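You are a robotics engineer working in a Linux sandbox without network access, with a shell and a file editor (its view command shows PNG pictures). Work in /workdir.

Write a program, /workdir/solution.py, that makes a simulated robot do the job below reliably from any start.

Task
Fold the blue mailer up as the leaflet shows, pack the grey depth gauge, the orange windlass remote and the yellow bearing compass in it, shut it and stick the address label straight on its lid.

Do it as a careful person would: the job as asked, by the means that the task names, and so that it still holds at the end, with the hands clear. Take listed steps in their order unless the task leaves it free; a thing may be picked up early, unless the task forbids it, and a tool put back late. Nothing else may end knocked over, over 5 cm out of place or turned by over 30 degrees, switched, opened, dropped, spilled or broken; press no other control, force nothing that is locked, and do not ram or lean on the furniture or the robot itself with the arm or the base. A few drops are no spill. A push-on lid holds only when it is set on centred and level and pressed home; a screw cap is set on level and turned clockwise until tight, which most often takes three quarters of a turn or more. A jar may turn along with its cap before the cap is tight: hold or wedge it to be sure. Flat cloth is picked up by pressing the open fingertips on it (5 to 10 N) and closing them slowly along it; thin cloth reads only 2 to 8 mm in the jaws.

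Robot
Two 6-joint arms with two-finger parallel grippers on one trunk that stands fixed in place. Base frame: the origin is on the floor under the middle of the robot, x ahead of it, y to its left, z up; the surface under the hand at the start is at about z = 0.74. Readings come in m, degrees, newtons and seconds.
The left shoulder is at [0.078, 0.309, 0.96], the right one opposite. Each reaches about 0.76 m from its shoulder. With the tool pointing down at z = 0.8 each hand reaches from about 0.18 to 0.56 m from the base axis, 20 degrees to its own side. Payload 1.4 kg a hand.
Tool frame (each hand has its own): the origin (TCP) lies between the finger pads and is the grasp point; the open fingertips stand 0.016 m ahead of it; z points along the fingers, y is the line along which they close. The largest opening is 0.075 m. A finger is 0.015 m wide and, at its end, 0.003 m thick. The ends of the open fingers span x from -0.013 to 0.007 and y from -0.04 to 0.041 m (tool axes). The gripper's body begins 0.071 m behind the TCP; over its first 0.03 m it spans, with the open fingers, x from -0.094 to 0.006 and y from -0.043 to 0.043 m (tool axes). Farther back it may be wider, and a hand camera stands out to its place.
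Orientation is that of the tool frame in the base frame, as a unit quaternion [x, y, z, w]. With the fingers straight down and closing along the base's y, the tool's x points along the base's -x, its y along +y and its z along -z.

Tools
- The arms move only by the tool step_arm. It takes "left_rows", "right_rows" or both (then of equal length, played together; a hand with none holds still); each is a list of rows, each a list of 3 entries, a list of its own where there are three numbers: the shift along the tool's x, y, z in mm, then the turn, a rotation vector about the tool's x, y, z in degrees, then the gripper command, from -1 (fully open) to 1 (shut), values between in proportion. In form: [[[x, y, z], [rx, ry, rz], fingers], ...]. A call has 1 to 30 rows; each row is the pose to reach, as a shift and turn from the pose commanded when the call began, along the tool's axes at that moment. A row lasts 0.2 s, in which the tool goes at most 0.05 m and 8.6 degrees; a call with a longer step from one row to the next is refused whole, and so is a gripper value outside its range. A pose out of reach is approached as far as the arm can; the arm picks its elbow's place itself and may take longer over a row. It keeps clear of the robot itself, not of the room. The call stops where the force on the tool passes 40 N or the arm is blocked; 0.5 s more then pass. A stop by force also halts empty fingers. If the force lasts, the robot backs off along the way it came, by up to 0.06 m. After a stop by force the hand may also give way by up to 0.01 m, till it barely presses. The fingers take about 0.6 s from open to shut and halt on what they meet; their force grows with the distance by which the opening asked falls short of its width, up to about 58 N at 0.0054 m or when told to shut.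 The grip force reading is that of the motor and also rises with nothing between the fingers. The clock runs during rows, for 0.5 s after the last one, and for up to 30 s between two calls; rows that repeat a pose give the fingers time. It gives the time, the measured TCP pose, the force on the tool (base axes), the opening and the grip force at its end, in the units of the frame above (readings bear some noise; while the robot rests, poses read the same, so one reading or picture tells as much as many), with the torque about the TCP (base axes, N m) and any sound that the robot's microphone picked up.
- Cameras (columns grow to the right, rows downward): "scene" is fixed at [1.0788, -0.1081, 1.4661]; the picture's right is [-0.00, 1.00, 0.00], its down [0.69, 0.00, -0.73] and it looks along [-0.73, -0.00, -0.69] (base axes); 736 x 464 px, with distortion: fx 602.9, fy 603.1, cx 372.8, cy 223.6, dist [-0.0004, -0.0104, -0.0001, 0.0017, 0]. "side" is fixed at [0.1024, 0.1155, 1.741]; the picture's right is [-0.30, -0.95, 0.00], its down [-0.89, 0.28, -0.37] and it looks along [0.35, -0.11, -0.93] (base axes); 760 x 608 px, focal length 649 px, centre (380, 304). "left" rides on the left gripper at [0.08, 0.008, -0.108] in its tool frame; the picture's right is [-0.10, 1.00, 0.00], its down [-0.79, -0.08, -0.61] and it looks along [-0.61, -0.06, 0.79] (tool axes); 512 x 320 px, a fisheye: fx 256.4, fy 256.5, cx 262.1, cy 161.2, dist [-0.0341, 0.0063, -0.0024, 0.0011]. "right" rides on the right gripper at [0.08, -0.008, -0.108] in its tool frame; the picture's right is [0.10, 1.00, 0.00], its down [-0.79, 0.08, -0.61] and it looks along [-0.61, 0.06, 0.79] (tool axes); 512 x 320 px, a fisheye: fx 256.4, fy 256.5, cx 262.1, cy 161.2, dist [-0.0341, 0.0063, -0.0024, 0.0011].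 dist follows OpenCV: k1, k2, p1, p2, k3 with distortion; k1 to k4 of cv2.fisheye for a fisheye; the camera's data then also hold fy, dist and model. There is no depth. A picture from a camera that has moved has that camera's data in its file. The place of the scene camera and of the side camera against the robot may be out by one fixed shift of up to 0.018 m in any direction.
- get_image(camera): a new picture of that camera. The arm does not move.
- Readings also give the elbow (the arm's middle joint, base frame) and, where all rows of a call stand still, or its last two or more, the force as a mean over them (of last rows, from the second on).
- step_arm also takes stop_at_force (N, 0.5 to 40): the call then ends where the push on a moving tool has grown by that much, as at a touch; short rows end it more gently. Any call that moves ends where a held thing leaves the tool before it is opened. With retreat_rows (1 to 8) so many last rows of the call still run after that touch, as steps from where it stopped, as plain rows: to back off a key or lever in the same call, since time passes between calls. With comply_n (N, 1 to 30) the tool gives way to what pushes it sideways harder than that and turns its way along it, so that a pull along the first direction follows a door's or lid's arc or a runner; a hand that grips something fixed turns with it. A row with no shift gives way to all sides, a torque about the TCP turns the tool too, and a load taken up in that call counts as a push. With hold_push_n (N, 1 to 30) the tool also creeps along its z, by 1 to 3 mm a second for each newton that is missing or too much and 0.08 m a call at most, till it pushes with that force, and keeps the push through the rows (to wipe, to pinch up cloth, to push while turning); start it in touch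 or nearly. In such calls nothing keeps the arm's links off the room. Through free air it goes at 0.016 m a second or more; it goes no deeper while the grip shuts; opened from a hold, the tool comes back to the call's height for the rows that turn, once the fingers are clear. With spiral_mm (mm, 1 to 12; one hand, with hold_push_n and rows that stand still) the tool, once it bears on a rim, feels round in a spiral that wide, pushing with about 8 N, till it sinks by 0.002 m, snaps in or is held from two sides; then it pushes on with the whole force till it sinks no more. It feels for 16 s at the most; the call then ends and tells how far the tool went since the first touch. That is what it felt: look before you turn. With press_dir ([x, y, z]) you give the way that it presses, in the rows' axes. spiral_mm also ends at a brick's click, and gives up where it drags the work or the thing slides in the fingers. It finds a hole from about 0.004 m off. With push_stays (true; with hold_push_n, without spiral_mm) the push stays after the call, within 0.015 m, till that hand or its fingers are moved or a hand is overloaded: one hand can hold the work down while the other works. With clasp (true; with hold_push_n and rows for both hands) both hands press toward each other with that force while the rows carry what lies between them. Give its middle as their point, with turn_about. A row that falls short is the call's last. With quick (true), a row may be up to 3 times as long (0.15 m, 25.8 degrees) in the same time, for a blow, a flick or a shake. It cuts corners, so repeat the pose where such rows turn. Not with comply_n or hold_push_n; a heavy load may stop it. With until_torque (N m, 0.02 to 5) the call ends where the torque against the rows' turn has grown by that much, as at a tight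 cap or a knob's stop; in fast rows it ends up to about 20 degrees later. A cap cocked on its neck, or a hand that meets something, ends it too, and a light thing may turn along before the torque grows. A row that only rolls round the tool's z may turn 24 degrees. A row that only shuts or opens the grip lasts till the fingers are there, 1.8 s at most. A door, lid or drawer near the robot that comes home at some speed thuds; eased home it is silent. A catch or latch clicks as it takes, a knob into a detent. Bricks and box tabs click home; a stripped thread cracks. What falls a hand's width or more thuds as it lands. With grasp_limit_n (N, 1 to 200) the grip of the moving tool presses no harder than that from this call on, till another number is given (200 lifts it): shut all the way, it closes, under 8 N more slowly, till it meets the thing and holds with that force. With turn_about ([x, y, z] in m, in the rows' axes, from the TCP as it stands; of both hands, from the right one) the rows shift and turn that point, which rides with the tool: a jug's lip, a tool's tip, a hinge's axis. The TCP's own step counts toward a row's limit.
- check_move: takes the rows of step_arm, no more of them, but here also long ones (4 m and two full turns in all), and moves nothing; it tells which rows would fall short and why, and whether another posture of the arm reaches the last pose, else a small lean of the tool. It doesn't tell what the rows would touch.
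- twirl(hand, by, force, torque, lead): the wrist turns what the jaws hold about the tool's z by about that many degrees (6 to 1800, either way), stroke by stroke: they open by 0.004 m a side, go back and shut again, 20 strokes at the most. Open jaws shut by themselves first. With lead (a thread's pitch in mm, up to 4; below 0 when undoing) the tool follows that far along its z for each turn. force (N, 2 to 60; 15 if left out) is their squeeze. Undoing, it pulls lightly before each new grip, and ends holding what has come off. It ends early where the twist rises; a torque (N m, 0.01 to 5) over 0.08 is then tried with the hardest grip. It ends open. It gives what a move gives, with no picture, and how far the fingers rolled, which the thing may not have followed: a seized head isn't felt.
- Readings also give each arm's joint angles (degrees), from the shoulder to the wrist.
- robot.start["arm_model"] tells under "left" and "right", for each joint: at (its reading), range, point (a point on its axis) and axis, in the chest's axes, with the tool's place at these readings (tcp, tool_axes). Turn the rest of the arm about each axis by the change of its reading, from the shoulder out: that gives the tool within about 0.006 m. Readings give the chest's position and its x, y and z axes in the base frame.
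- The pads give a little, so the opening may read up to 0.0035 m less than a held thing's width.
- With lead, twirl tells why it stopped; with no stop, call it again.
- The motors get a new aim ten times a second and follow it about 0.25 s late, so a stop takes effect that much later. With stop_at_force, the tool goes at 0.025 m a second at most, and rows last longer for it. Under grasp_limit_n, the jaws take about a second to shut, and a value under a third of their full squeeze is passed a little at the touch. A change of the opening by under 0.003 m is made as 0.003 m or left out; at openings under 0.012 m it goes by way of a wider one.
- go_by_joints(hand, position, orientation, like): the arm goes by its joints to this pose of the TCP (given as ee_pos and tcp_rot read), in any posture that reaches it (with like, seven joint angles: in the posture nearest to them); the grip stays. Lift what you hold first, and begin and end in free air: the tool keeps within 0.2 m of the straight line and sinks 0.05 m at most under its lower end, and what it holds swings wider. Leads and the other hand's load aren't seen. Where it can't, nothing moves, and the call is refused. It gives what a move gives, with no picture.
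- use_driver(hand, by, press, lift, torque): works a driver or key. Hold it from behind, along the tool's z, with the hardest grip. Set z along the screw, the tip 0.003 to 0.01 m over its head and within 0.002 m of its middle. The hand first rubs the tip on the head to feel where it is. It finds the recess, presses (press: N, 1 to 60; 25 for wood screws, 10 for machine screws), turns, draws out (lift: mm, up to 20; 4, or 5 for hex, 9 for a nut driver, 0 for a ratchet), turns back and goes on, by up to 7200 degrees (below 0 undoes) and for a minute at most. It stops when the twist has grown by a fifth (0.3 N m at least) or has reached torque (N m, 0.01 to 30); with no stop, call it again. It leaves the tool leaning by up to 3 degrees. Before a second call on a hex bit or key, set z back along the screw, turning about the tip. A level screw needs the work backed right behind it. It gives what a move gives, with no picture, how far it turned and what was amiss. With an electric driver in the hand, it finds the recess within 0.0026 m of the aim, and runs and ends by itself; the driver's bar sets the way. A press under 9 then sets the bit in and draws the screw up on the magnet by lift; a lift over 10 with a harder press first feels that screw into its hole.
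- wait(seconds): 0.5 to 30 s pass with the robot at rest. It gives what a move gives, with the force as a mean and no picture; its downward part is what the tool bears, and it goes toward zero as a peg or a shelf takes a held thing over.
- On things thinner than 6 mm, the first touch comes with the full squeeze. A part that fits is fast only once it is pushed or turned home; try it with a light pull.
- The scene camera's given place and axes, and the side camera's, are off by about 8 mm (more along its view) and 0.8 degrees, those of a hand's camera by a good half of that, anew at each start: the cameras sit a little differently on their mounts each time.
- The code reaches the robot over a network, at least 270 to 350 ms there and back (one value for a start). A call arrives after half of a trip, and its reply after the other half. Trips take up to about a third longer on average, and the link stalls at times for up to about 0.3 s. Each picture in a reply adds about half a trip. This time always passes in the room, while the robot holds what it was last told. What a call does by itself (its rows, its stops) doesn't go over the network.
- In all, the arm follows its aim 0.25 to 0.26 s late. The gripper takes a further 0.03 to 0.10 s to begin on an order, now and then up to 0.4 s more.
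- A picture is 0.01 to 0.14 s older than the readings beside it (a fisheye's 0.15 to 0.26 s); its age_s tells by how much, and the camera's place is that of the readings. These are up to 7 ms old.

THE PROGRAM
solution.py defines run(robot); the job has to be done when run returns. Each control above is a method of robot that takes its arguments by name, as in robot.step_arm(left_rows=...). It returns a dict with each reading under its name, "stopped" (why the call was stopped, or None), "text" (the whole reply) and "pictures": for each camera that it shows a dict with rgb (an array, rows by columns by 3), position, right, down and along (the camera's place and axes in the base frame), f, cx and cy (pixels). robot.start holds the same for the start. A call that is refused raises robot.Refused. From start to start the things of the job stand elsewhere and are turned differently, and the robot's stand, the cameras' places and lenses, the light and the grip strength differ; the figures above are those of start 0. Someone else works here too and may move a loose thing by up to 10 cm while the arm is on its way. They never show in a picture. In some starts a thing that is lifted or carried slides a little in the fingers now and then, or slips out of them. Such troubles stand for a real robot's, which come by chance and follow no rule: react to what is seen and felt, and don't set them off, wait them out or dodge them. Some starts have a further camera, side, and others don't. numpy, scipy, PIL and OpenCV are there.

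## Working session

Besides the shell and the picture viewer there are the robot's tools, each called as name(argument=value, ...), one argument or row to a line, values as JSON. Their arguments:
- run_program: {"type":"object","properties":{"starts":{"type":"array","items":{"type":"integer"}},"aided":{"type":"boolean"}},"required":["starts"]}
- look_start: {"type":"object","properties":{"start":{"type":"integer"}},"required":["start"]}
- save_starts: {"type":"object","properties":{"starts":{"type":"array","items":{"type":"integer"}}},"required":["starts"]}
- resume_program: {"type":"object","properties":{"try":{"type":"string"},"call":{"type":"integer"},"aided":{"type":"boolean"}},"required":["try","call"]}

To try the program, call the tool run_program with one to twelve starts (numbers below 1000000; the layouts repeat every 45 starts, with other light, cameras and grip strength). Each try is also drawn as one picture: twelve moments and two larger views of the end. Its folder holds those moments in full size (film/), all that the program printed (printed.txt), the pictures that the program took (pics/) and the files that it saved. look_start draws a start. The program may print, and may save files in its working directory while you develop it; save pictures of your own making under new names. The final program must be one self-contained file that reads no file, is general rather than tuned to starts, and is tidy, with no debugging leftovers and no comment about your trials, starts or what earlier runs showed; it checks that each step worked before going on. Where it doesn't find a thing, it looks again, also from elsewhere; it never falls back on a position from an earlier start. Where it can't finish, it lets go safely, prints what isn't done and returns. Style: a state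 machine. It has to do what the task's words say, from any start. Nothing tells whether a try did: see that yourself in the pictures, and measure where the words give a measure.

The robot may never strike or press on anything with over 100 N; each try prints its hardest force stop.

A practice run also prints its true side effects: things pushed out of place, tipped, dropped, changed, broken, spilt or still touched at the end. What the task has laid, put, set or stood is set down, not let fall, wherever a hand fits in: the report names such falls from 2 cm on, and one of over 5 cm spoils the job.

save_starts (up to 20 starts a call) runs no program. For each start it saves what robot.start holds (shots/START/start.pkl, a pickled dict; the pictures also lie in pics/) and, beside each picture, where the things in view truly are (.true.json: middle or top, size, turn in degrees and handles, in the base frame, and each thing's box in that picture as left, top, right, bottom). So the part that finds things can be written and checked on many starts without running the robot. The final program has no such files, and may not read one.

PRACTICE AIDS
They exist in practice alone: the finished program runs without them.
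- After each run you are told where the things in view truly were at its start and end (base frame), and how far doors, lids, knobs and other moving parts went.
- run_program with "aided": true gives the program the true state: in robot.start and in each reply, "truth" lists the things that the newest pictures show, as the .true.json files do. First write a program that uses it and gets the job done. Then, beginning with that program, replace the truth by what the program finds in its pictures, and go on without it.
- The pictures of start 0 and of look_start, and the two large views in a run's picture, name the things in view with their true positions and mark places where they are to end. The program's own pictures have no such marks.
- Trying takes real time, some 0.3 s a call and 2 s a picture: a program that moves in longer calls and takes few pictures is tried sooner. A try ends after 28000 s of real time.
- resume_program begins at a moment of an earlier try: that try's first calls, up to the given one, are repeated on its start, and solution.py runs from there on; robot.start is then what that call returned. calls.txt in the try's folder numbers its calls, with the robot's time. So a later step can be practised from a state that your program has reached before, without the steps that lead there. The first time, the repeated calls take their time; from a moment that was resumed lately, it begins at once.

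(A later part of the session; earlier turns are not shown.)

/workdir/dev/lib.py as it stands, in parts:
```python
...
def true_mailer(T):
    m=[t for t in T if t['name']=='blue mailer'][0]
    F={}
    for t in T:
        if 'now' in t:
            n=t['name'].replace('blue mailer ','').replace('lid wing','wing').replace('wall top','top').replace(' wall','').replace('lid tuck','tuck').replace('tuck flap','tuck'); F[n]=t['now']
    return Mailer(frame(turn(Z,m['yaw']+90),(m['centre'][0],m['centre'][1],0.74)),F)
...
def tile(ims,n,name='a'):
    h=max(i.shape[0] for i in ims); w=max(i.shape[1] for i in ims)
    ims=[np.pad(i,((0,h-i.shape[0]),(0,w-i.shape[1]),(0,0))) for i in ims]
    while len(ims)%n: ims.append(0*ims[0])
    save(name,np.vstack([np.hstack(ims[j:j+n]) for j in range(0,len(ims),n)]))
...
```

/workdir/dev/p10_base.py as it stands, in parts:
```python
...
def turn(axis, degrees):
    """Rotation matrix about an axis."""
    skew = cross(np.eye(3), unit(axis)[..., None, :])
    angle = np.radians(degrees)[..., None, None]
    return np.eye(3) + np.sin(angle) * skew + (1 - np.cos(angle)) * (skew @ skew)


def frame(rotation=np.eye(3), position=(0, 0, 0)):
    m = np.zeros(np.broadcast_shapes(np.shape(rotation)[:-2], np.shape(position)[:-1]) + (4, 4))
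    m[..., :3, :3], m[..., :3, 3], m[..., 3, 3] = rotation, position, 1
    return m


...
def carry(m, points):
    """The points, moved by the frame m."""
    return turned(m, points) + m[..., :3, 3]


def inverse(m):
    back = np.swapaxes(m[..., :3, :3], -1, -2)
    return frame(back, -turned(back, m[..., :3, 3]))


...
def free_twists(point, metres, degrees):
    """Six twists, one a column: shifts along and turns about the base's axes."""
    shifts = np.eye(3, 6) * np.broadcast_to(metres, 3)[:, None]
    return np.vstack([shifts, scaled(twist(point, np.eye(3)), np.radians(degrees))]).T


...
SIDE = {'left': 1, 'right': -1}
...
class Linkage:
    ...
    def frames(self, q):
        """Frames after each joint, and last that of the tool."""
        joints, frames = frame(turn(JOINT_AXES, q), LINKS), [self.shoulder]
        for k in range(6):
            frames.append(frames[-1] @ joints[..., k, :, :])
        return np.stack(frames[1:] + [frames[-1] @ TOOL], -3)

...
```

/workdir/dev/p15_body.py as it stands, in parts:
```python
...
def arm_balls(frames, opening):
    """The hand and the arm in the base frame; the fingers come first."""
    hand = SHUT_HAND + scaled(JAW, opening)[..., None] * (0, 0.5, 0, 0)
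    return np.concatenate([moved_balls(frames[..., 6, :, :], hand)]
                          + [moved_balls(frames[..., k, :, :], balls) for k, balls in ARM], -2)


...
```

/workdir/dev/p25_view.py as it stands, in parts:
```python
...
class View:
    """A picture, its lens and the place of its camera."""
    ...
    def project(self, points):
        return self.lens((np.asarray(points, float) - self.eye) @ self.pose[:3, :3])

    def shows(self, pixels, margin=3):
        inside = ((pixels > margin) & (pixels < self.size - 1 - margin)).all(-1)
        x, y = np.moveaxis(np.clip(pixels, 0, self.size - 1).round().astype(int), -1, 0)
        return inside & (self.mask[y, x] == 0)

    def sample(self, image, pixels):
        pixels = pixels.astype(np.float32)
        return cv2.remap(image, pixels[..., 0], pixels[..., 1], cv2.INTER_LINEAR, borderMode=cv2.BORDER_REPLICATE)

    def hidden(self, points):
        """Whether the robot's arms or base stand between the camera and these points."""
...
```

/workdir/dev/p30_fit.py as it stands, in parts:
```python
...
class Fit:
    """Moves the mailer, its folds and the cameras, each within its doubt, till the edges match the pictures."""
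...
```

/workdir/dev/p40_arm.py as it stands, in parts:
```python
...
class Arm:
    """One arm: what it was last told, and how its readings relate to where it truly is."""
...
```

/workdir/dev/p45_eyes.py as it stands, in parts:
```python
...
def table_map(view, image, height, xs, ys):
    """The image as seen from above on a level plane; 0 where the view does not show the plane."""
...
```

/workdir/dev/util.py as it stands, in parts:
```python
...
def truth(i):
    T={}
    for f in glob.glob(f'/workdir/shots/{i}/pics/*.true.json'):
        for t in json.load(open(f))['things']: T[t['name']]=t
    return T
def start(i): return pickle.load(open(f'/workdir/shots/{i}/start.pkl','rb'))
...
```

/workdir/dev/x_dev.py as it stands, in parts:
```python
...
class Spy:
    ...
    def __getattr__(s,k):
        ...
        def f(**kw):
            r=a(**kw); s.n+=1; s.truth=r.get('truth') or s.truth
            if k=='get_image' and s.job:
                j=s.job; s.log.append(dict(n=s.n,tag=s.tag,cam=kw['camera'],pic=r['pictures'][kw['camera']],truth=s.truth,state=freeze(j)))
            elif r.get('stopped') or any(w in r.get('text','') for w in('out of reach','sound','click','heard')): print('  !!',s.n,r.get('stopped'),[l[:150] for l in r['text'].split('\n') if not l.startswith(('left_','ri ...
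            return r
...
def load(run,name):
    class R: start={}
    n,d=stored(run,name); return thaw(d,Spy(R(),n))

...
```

View /workdir/v/a.png

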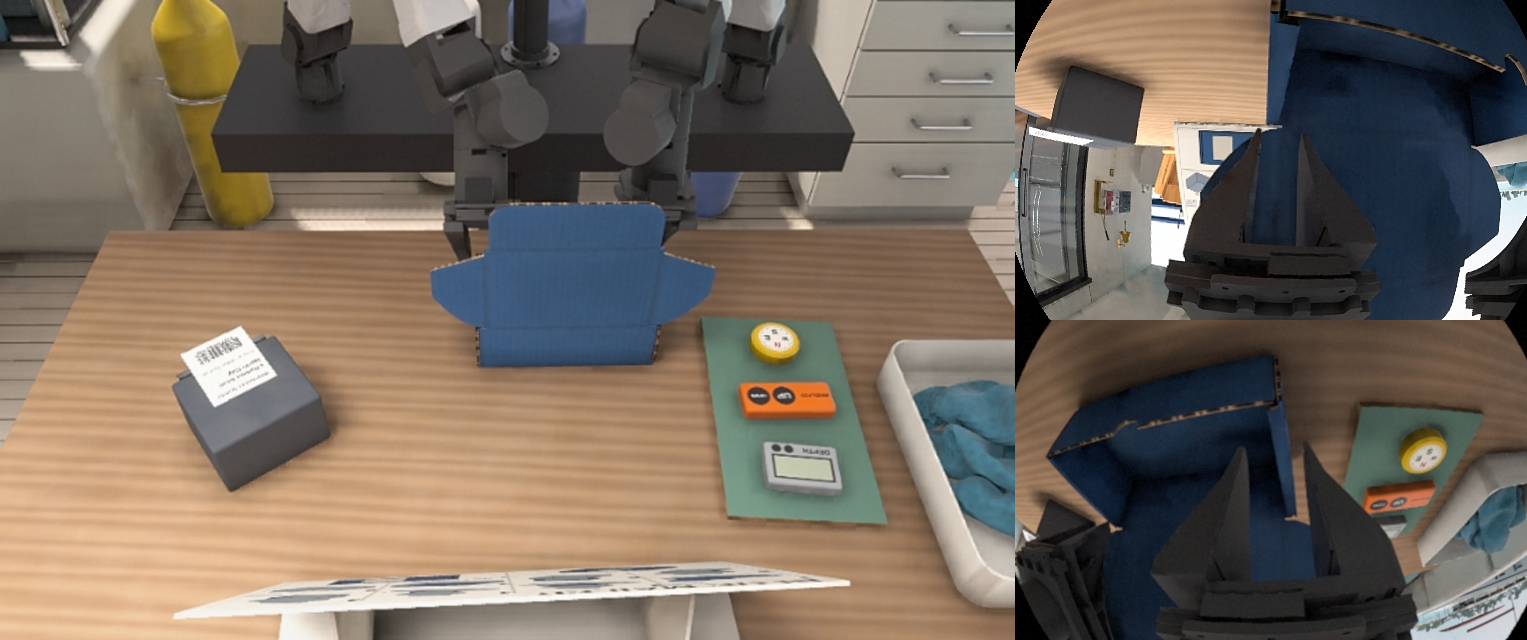

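```bash
cd /workdir/dev; cat util.py | head -40; ls ../shots | wc -l; ls ../shots | sort -n | tr '\n' ' '; python3 - <<'E'
from lib import *
ims=[]
for i in (0,2,3,6,13,19,24,29,36,39,43,44):
    p=start(i)['pictures']['scene']; im=p['rgb'][100:464].copy(); cv2.putText(im,str(i),(5,20),0,0.6,(0,255,0),2); ims.append(cv2.resize(im,None,fx=0.72,fy=0.72,interpolation=cv2.INTER_AREA))
tile(ims,3)
for t in truth(14):
    if 'mailer' not in t['name']: print(t)
E
```

```text
import json,glob,pickle,os
import numpy as np, cv2
from scipy.spatial.transform import Rotation as Rot
np.set_printoptions(precision=4,suppress=True,linewidth=200)
def truth(i):
    T={}
    for f in glob.glob(f'/workdir/shots/{i}/pics/*.true.json'):
        for t in json.load(open(f))['things']: T[t['name']]=t
    return T
def start(i): return pickle.load(open(f'/workdir/shots/{i}/start.pkl','rb'))
def loadpic(path):
    d=json.load(open(path[:-4]+'.json'))
    d={k:(np.array(v) if isinstance(v,list) else v) for k,v in d.items()}
    d['rgb']=cv2.imread(path)[:,:,::-1].copy()
    return d
def save(name,rgb): cv2.imwrite('/workdir/v/'+name+'.png',np.ascontiguousarray(rgb[:,:,::-1]) if rgb.ndim==3 else rgb)
def gam(im,g=0.6): return (255*(im/255.)**g).astype(np.uint8)
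def proj(c,P):
    R=np.array([c['right'],c['down'],c['along']]); X=(np.asarray(P)-c['position'])@R.T
    fx=c['f']; fy=c.get('fy',fx); d=c.get('dist')
    if c.get('model')=='fisheye':
        r=np.hypot(X[...,0],X[...,1])+1e-12; t=np.arctan2(r,X[...,2]); t2=t*t
        s=t*(1+t2*(d[0]+t2*(d[1]+t2*(d[2]+t2*d[3]))))/r
        x,y=X[...,0]*s,X[...,1]*s
    else:
        x,y=X[...,0]/X[...,2],X[...,1]/X[...,2]
        if d is not None:
            r2=x*x+y*y; k=1+r2*(d[0]+r2*(d[1]+r2*d[4]))
            x,y=x*k+2*d[2]*x*y+d[3]*(r2+2*x*x), y*k+d[2]*(r2+2*y*y)+2*d[3]*x*y
    return np.stack([fx*x+c['cx'],fy*y+c['cy']],-1)
50
0 1 2 3 4 5 6 7 8 9 10 11 12 13 14 15 16 17 18 19 20 21 22 23 24 25 26 27 28 29 30 31 32 33 34 35 36 37 38 39 40 41 42 43 44 45 46 47 90 91 Traceback (most recent call last):
  File "<stdin>", line 7, in <module>
TypeError: string indices must be integers, not 'str'
```

View /workdir/v/a.png

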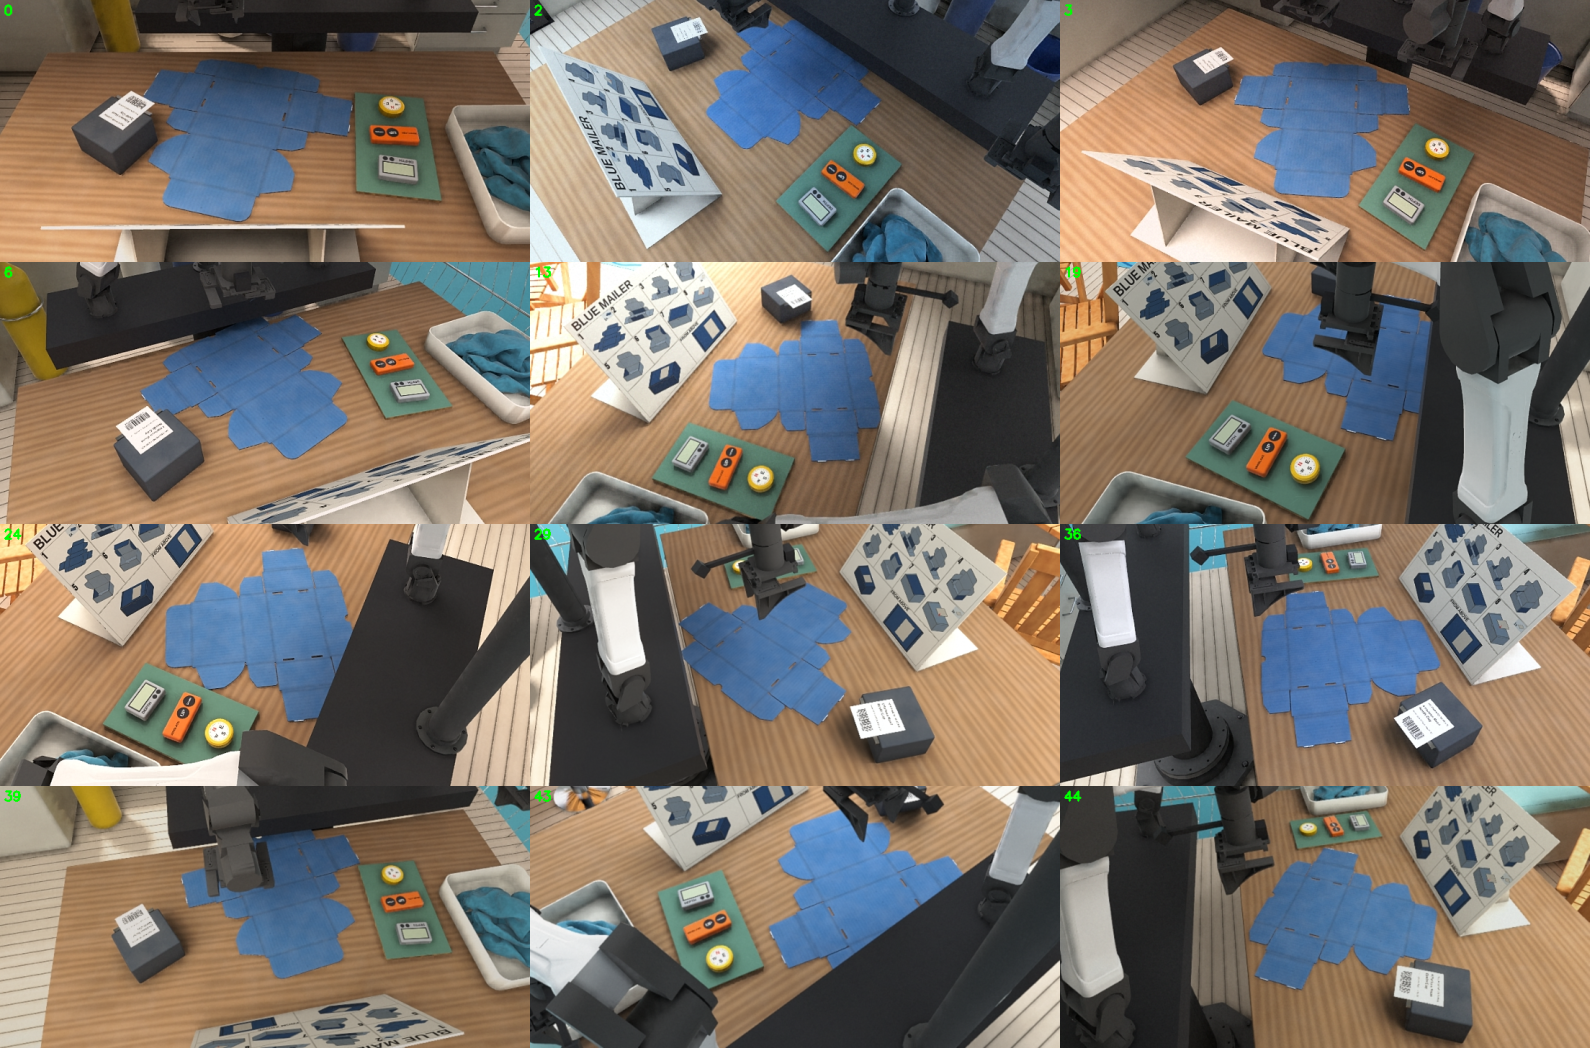

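```bash
cd /workdir/dev; python3 - <<'E'
from lib import *
T=truth(14)
for k,t in T.items():
    if 'mailer' not in k: print(t)
for i in range(45):
    T=truth(i); s=''
    for k in('grey depth gauge','orange windlass remote','yellow bearing compass','address label','blue mailer'):
        t=T.get(k)
        s+=' | %s %5.2f %5.2f %4.0f'%(k.split()[-1][0],*t['centre'][:2],t['yaw']) if t else ' |  -                '
    g=T.get('grey depth gauge')
    print('%2d'%i,s,' r=%.2f'%np.hypot(g['centre'][0]-.06,g['centre'][1]-.3) if g else '')
E
```

```text
{'name': 'grey depth gauge', 'centre': [0.628, 0.269, 0.758], 'size': [0.075, 0.052, 0.018], 'yaw': -97.0, 'tilt': 0, 'foot_top_z': [0.749, 0.767]}
{'name': 'orange windlass remote', 'centre': [0.538, 0.275, 0.758], 'size': [0.1, 0.042, 0.018], 'yaw': -90.0, 'tilt': 0, 'foot_top_z': [0.749, 0.767]}
{'name': 'yellow bearing compass', 'centre': [0.454, 0.281, 0.758], 'size': [0.056, 0.056, 0.019], 'yaw': -94.0, 'tilt': 0, 'foot_top_z': [0.749, 0.768], 'box': [150, 155, 166, 173]}
{'name': 'address label', 'centre': [0.533, -0.335, 0.815], 'size': [0.07, 0.09, 0.0], 'yaw': -53.0, 'tilt': 0, 'foot_top_z': [0.814, 0.816], 'box': [2, 178, 20, 205]}
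 0  | g  0.57  0.16 -101 | r  0.48  0.17  -94 | c  0.40  0.18  -98 | l  0.46 -0.39 -123 | m  0.36 -0.15 -104  r=0.53
 1  | g  0.62  0.23  -95 | r  0.53  0.23  -88 | c  0.45  0.24  -92 | l  0.51 -0.39 -100 | m  0.36 -0.07  -67  r=0.57
 2  | g  0.53  0.19  -93 | r  0.44  0.19  -86 | c  0.36  0.19  -90 | l  0.42 -0.42 -108 | m  0.24 -0.12  -90  r=0.49
 3  | g  0.56  0.26  -98 | r  0.47  0.27  -91 | c  0.38  0.28  -95 | l  0.46 -0.36 -107 | m  0.36 -0.06  -63  r=0.50
 4  | g  0.69  0.23  -95 | r  0.60  0.24  -88 | c  0.51  0.24  -92 | l  0.59 -0.44  -81 | m  0.40 -0.14  -74  r=0.63
 5  | g  0.62  0.31  -99 | r  0.53  0.32  -92 | c  0.45  0.33  -96 | l  0.56 -0.29  -67 | m  0.34  0.01  -67  r=0.56
 6  | g  0.51  0.30 -104 | r  0.43  0.32  -97 | c  0.34  0.33 -101 | l  0.43 -0.27  -68 | m  0.24 -0.02  -75  r=0.45
 7  | g  0.61  0.25 -104 | r  0.52  0.27  -97 | c  0.44  0.28 -101 | l  0.56 -0.35 -103 | m  0.36 -0.07  -73  r=0.56
 8  | g  0.54  0.31  -99 | r  0.45  0.32  -92 | c  0.36  0.33  -96 | l  0.47 -0.26 -107 | m  0.28  0.01  -76  r=0.48
 9  | g  0.56  0.21  -98 | r  0.47  0.22  -91 | c  0.38  0.23  -95 | l  0.51 -0.38  -88 | m  0.32 -0.14  -96  r=0.51
10  | g  0.61  0.24  -93 | r  0.52  0.24  -86 | c  0.44  0.24  -90 | l  0.50 -0.35 -108 | m  0.34 -0.10  -72  r=0.56
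11  | g  0.69  0.28  -89 | r  0.60  0.27  -82 | c  0.52  0.26  -86 | l  0.48 -0.33  -68 | m  0.35 -0.01 -101  r=0.63
12  | g  0.63  0.18  -94 | r  0.54  0.18  -87 | c  0.46  0.18  -91 | l  0.52 -0.45 -105 | m  0.34 -0.18  -89  r=0.59
13  | g  0.66  0.12  -94 | r  0.57  0.12  -87 | c  0.49  0.12  -91 | l  0.61 -0.44 -124 | m  0.44 -0.21  -68  r=0.63
14  | g  0.63  0.27  -97 | r  0.54  0.28  -90 | c  0.45  0.28  -94 | l  0.53 -0.34  -53 | m  0.39 -0.03  -76  r=0.57
15  | g  0.41  0.19   85 | r  0.50  0.19   92 | c  0.58  0.19   89 | l  0.42 -0.50  -68 | m  0.24 -0.06  -91  r=0.36
16  | g  0.54  0.33  -96 | r  0.45  0.33  -89 | c  0.36  0.34  -93 | l  0.42 -0.29  -79 | m  0.30 -0.06  -93  r=0.48
17  | g  0.67  0.11  -97 | r  0.57  0.12  -90 | c  0.49  0.12  -94 | l  0.56 -0.50  -96 | m  0.39 -0.21  -64  r=0.63
18  | g  0.53  0.24  -91 | r  0.44  0.23  -84 | c  0.36  0.23  -88 | l  0.41 -0.40  -86 | m  0.27 -0.07  -71  r=0.48
19  | g  0.53  0.15 -104 | r  0.44  0.17  -97 | c  0.36  0.18 -101 | l  0.40 -0.41 -103 | m  0.25 -0.18  -91  r=0.49
20  | g  0.59  0.17  -95 | r  0.50  0.17  -88 | c  0.41  0.17  -92 | l  0.45 -0.40 -108 | m  0.29 -0.11  -81  r=0.55
21  | g  0.51  0.26 -102 | r  0.42  0.27  -95 | c  0.34  0.29  -99 | l  0.42 -0.35 -107 | m  0.24 -0.03  -91  r=0.45
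22  | g  0.51  0.26 -103 | r  0.43  0.27  -96 | c  0.34  0.28 -100 | l  0.44 -0.37 -108 | m  0.30 -0.04 -113  r=0.46
23  | g  0.54  0.17  -95 | r  0.45  0.17  -88 | c  0.36  0.18  -92 | l  0.39 -0.49  -76 | m  0.31 -0.18  -88  r=0.49
24  | g  0.51  0.13  -94 | r  0.42  0.13  -87 | c  0.34  0.13  -91 | l  0.39 -0.53  -85 | m  0.30 -0.19  -59  r=0.48
25  | g  0.52  0.10  -99 | r  0.43  0.11  -92 | c  0.35  0.12  -96 | l  0.42 -0.48  -91 | m  0.29 -0.23  -96  r=0.50
26  | g  0.62  0.27  -98 | r  0.53  0.28  -91 | c  0.45  0.29  -95 | l  0.52 -0.31 -107 | m  0.40 -0.04  -99  r=0.56
27  | g  0.58  0.11  -96 | r  0.49  0.11  -89 | c  0.40  0.12  -93 | l  0.47 -0.49  -52 | m  0.33 -0.20  -80  r=0.55
28  | g  0.57  0.18  -92 | r  0.48  0.18  -85 | c  0.40  0.18  -89 | l  0.48 -0.40 -106 | m  0.30 -0.17  -70  r=0.53
29  | g  0.57  0.17  -97 | r  0.48  0.17  -90 | c  0.39  0.18  -94 | l  0.50 -0.47 -101 | m  0.33 -0.17  -61  r=0.53
30  | g  0.62  0.17  -95 | r  0.53  0.18  -88 | c  0.45  0.18  -92 | l  0.52 -0.50  -57 | m  0.41 -0.19  -84  r=0.58
31  | g  0.46  0.12   93 | r  0.55  0.13  100 | c  0.64  0.14   96 | l  0.40 -0.53  -65 | m  0.28 -0.14 -103  r=0.44
32  | g  0.63  0.28  -95 | r  0.54  0.28  -88 | c  0.46  0.29  -92 | l  0.52 -0.35  -93 | m  0.37 -0.05  -82  r=0.57
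33  | g  0.67  0.13  -92 | r  0.58  0.13  -85 | c  0.50  0.12  -89 | l  0.59 -0.47  -87 | m  0.39 -0.21  -71  r=0.63
34  | g  0.50  0.13  -94 | r  0.41  0.13  -87 | c  0.32  0.13  -91 | l  0.48 -0.50 -114 | m  0.31 -0.21  -95  r=0.47
35  | g  0.42  0.18   85 | r  0.51  0.18   92 | c  0.60  0.18   88 | l  0.42 -0.48  -79 | m  0.28 -0.20 -100  r=0.38
36  | g  0.68  0.12 -100 | r  0.59  0.13  -93 | c  0.51  0.14  -97 | l  0.60 -0.51  -77 | m  0.45 -0.22  -98  r=0.65
37  | g  0.60  0.27  -95 | r  0.52  0.27  -88 | c  0.43  0.28  -92 | l  0.55 -0.33  -64 | m  0.37 -0.05  -74  r=0.55
38  | g  0.57  0.24  -94 | r  0.48  0.24  -87 | c  0.40  0.24  -91 | l  0.48 -0.39  -95 | m  0.32 -0.13  -71  r=0.52
39  | g  0.51  0.12  -98 | r  0.42  0.13  -91 | c  0.33  0.14  -95 | l  0.39 -0.52  -64 | m  0.24 -0.17  -83  r=0.48
40  | g  0.52  0.16  -95 | r  0.43  0.17  -88 | c  0.34  0.17  -92 | l  0.41 -0.41 -124 | m  0.31 -0.19  -99  r=0.48
41  | g  0.56  0.12  -97 | r  0.47  0.13  -90 | c  0.39  0.14  -94 | l  0.49 -0.48 -109 | m  0.33 -0.25  -87  r=0.53
42  | g  0.53  0.29  -95 | r  0.44  0.29  -88 | c  0.35  0.29  -92 | l  0.46 -0.40  -60 | m  0.30 -0.10 -108  r=0.47
43  | g  0.53  0.14 -106 | r  0.44  0.16  -99 | c  0.36  0.18 -103 | l  0.45 -0.44 -111 | m  0.26 -0.18 -103  r=0.49
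44  | g  0.68  0.34  -93 | r  0.59  0.34  -86 | c  0.51  0.34  -90 | l  0.60 -0.31 -117 | m  0.46  0.02 -122  r=0.62
```

```bash
cd /workdir/dev; python3 - <<'E'
from lib import *
ims=[]; acc=0; n=0
xs,ys=np.arange(-0.4,0.45,0.003),np.arange(-0.9,0.5,0.003)
for i in range(45):
    T=truth(i); r=T['orange windlass remote']; B=frame(turn(Z,(r['yaw']+180)%180-90),(*r['centre'][:2],0))
    if abs(np.degrees(np.arctan2(B[1,0],B[0,0])))>45: print('odd',i)
    S=start(i)
    for cam in('scene','side'):
        if cam not in S['pictures']: continue
        v=View(S['pictures'][cam]); v.pose=inverse(B)@v.pose
        m=table_map(v,v.smooth,0.742,xs,ys)[::-1,::-1]
        if cam=='scene' and i in(0,2,4,13,15,24,31,36,44): im=m.astype(np.uint8).copy(); cv2.putText(im,str(i),(5,20),0,0.6,(0,255,0),2); ims.append(im)
        w=(m.sum(2,keepdims=True)>0); acc=acc+m; n=n+w
a=(acc/np.maximum(n,1)).astype(np.uint8).copy()
for k in range(-9,6): 
    x=int((0.5-k*0.1)/0.003); cv2.line(a,(x,0),(x,6),(0,255,0),1)
for k in range(-4,5): 
    y=int((0.45-k*0.1)/0.003); cv2.line(a,(0,y),(6+10*(k==0),y),(0,255,0),1)
tile(ims[:8]+[a],3)
E
```

```text
(no output)
```

View /workdir/v/a.png

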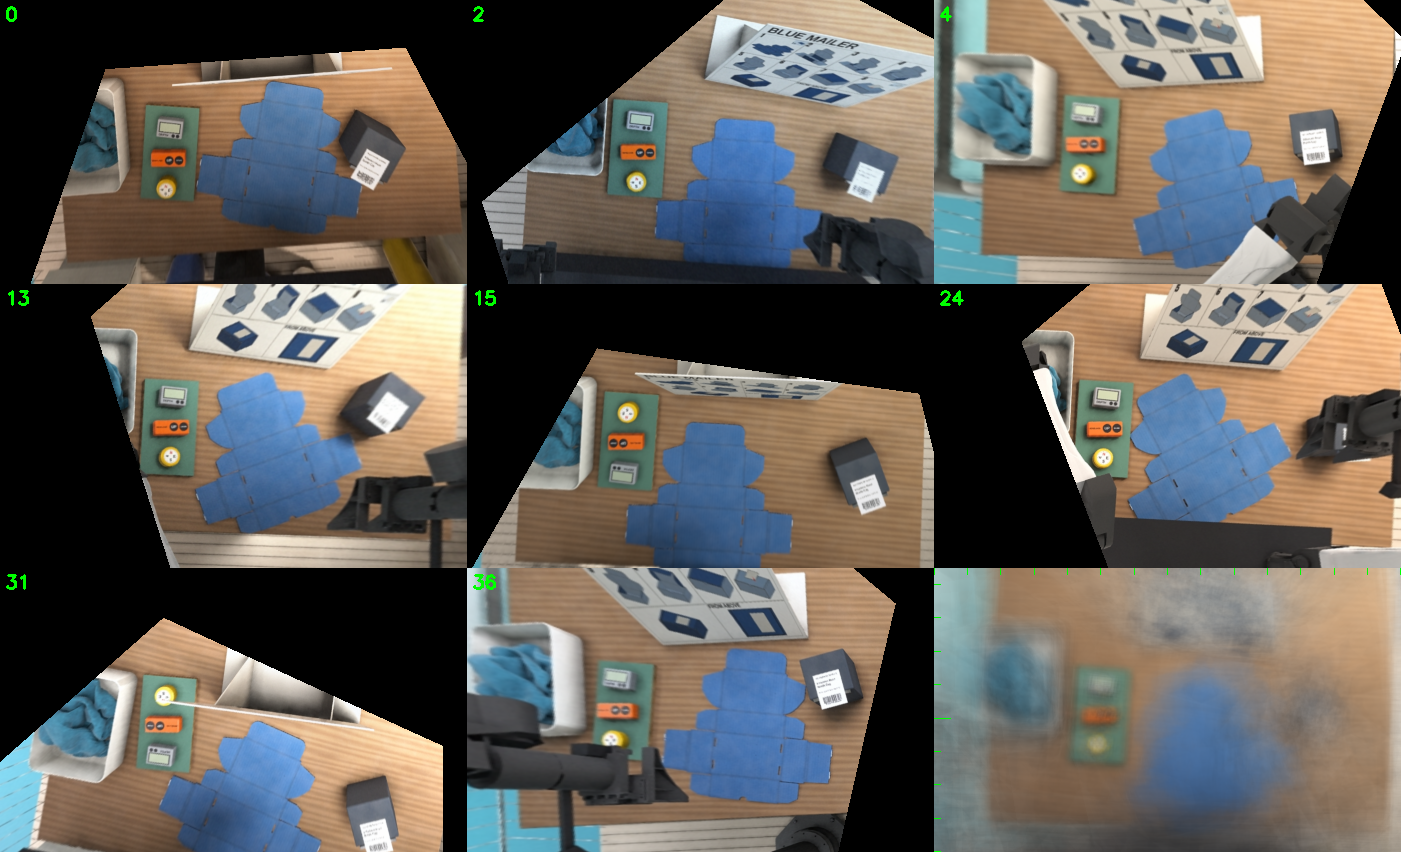

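```bash
cd /workdir/dev; cat > t8.py <<'E'
from lib import *
def cal(i):
    S=start(i); V=[]
    M=true_mailer(list(truth(i).values()))
    for cam in('scene','side'):
        if cam in S['pictures']:
            v=View(S['pictures'][cam]); v.camera=cam; v.slack=free_twists(v.eye,0.008,0.6)
            arms={h:Arm(h,S) for h in SIDE}
            v.robot=np.vstack([arm_balls(a.true.frames(a.joints),a.opening)+(0,0,0,.02) for a in arms.values()])
            f=Fit(M,[v],np.zeros((6,0)),{}); V.append(v)
    return V
if __name__=='__main__':
    D={}
    for i in list(range(48))+[90,91]:
        T=truth(i)
        for v in cal(i):
            def at(name,key,pts,z,dyaw=0):
                t=T[name]; P=carry(frame(turn(Z,t['yaw']),(*t['centre'][:2],z)),np.array([(x,y,0) for x,y in pts])); px=v.project(P)
                ok=v.shows(px)&~v.hidden(P)
                if ok.all(): D.setdefault(key,[]).append(np.median(v.sample(v.smooth,px[None])[0],0))
            at('grey depth gauge','gauge rim',[(.033,0),(-.033,0),(.033,.01),(-.033,-.01),(.033,-.01),(-.033,.01)],.767)
            at('grey depth gauge','gauge lcd',[(0,0),(.01,0),(-.01,0)],.767)
            at('orange windlass remote','remote',[(x,y) for x in(-.04,-.02,0,.02,.04) for y in(-.017,.017)],.767)
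            at('yellow bearing compass','compass rim',[(.025*np.cos(a),.025*np.sin(a)) for a in range(7)],.766)
            at('yellow bearing compass','compass face',[(.007*np.cos(a),.007*np.sin(a)) for a in range(7)],.768)
            at('orange windlass remote','board',[(x,y) for x in(-.066,.066) for y in(-.1,-.05,0,.05,.1)],.749)
            at('address label','label',[(x,y) for x in(-.031,.031) for y in(-.03,0,.03)],.815)
            at('address label','feeder',[(x,y) for x in(-.048,.048) for y in(-.005,0,.005)],.815)
            at('blue mailer','card',[(x,y) for x in(-.05,.05) for y in(-.04,0,.04)],.743)
            at('blue mailer','table',[(x,y) for x in(-.19,.19) for y in(-.1,.1,.12)],.74)
    for k,c in D.items():
        c=np.array(c)+8; f=np.c_[np.log(c[:,0]/c[:,1]),np.log(c[:,2]/c[:,1]),c.mean(1)-8]
        print('%-13s'%k,len(c),*[np.percentile(f[:,a],[2,10,50,90,98]).round(2) for a in range(3)])
E
python3 t8.py
```

```text
gauge rim     87 [-0.1  -0.08 -0.03  0.01  0.04] [-0.06 -0.03  0.    0.05  0.09] [135.14 145.01 164.66 189.93 204.85]
gauge lcd     89 [-0.12 -0.1  -0.06 -0.01  0.  ] [-0.19 -0.16 -0.14 -0.09 -0.04] [158.57 167.28 189.02 214.82 223.9 ]
remote        77 [0.4  0.47 0.63 0.71 0.76] [-1.03 -0.92 -0.73 -0.44 -0.32] [ 98.38 112.8  127.93 147.2  159.55]
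compass rim   73 [0.04 0.1  0.18 0.22 0.25] [-1.47 -1.34 -1.14 -0.88 -0.73] [117.79 134.35 152.   170.51 183.57]
compass face  75 [-0.06 -0.01  0.01  0.06  0.08] [-0.06 -0.04 -0.02  0.    0.03] [185.98 196.13 220.4  242.2  243.97]
board         67 [-0.39 -0.36 -0.31 -0.26 -0.24] [-0.19 -0.17 -0.13 -0.09 -0.03] [ 88.36  96.57 109.08 126.18 134.24]
label         62 [-0.04 -0.01  0.    0.03  0.04] [-0.03 -0.02 -0.    0.01  0.02] [214.69 230.56 245.81 254.23 254.52]
feeder        63 [-0.12 -0.09 -0.05 -0.01  0.02] [0.02 0.04 0.07 0.11 0.17] [ 76.72  80.81  89.76 109.46 116.97]
card          62 [-0.48 -0.44 -0.39 -0.33 -0.32] [0.28 0.3  0.34 0.39 0.44] [ 85.88  95.61 110.96 126.23 131.17]
table         30 [0.07 0.19 0.25 0.29 0.31] [-0.34 -0.32 -0.28 -0.24 -0.18] [ 85.05  97.12 114.7  130.62 150.6 ]
```

```bash
cd /workdir/dev; python3 - <<'E'
from lib import *
L=pickle.load(open(glob.glob('/workdir/runs/018*/log.pkl')[0],'rb'))
print(len(L),[l['cam'] for l in L])
ims=[l['pic']['rgb'] for l in L if l['cam'] in SIDE][:16]
tile([cv2.resize(i,None,fx=.78,fy=.78,interpolation=cv2.INTER_AREA) for i in ims],4)
E
```

```text
23 ['scene', 'side', 'left', 'right', 'left', 'right', 'left', 'right', 'left', 'right', 'left', 'right', 'left', 'right', 'left', 'right', 'left', 'right', 'scene', 'side', 'left', 'right', 'scene']
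```

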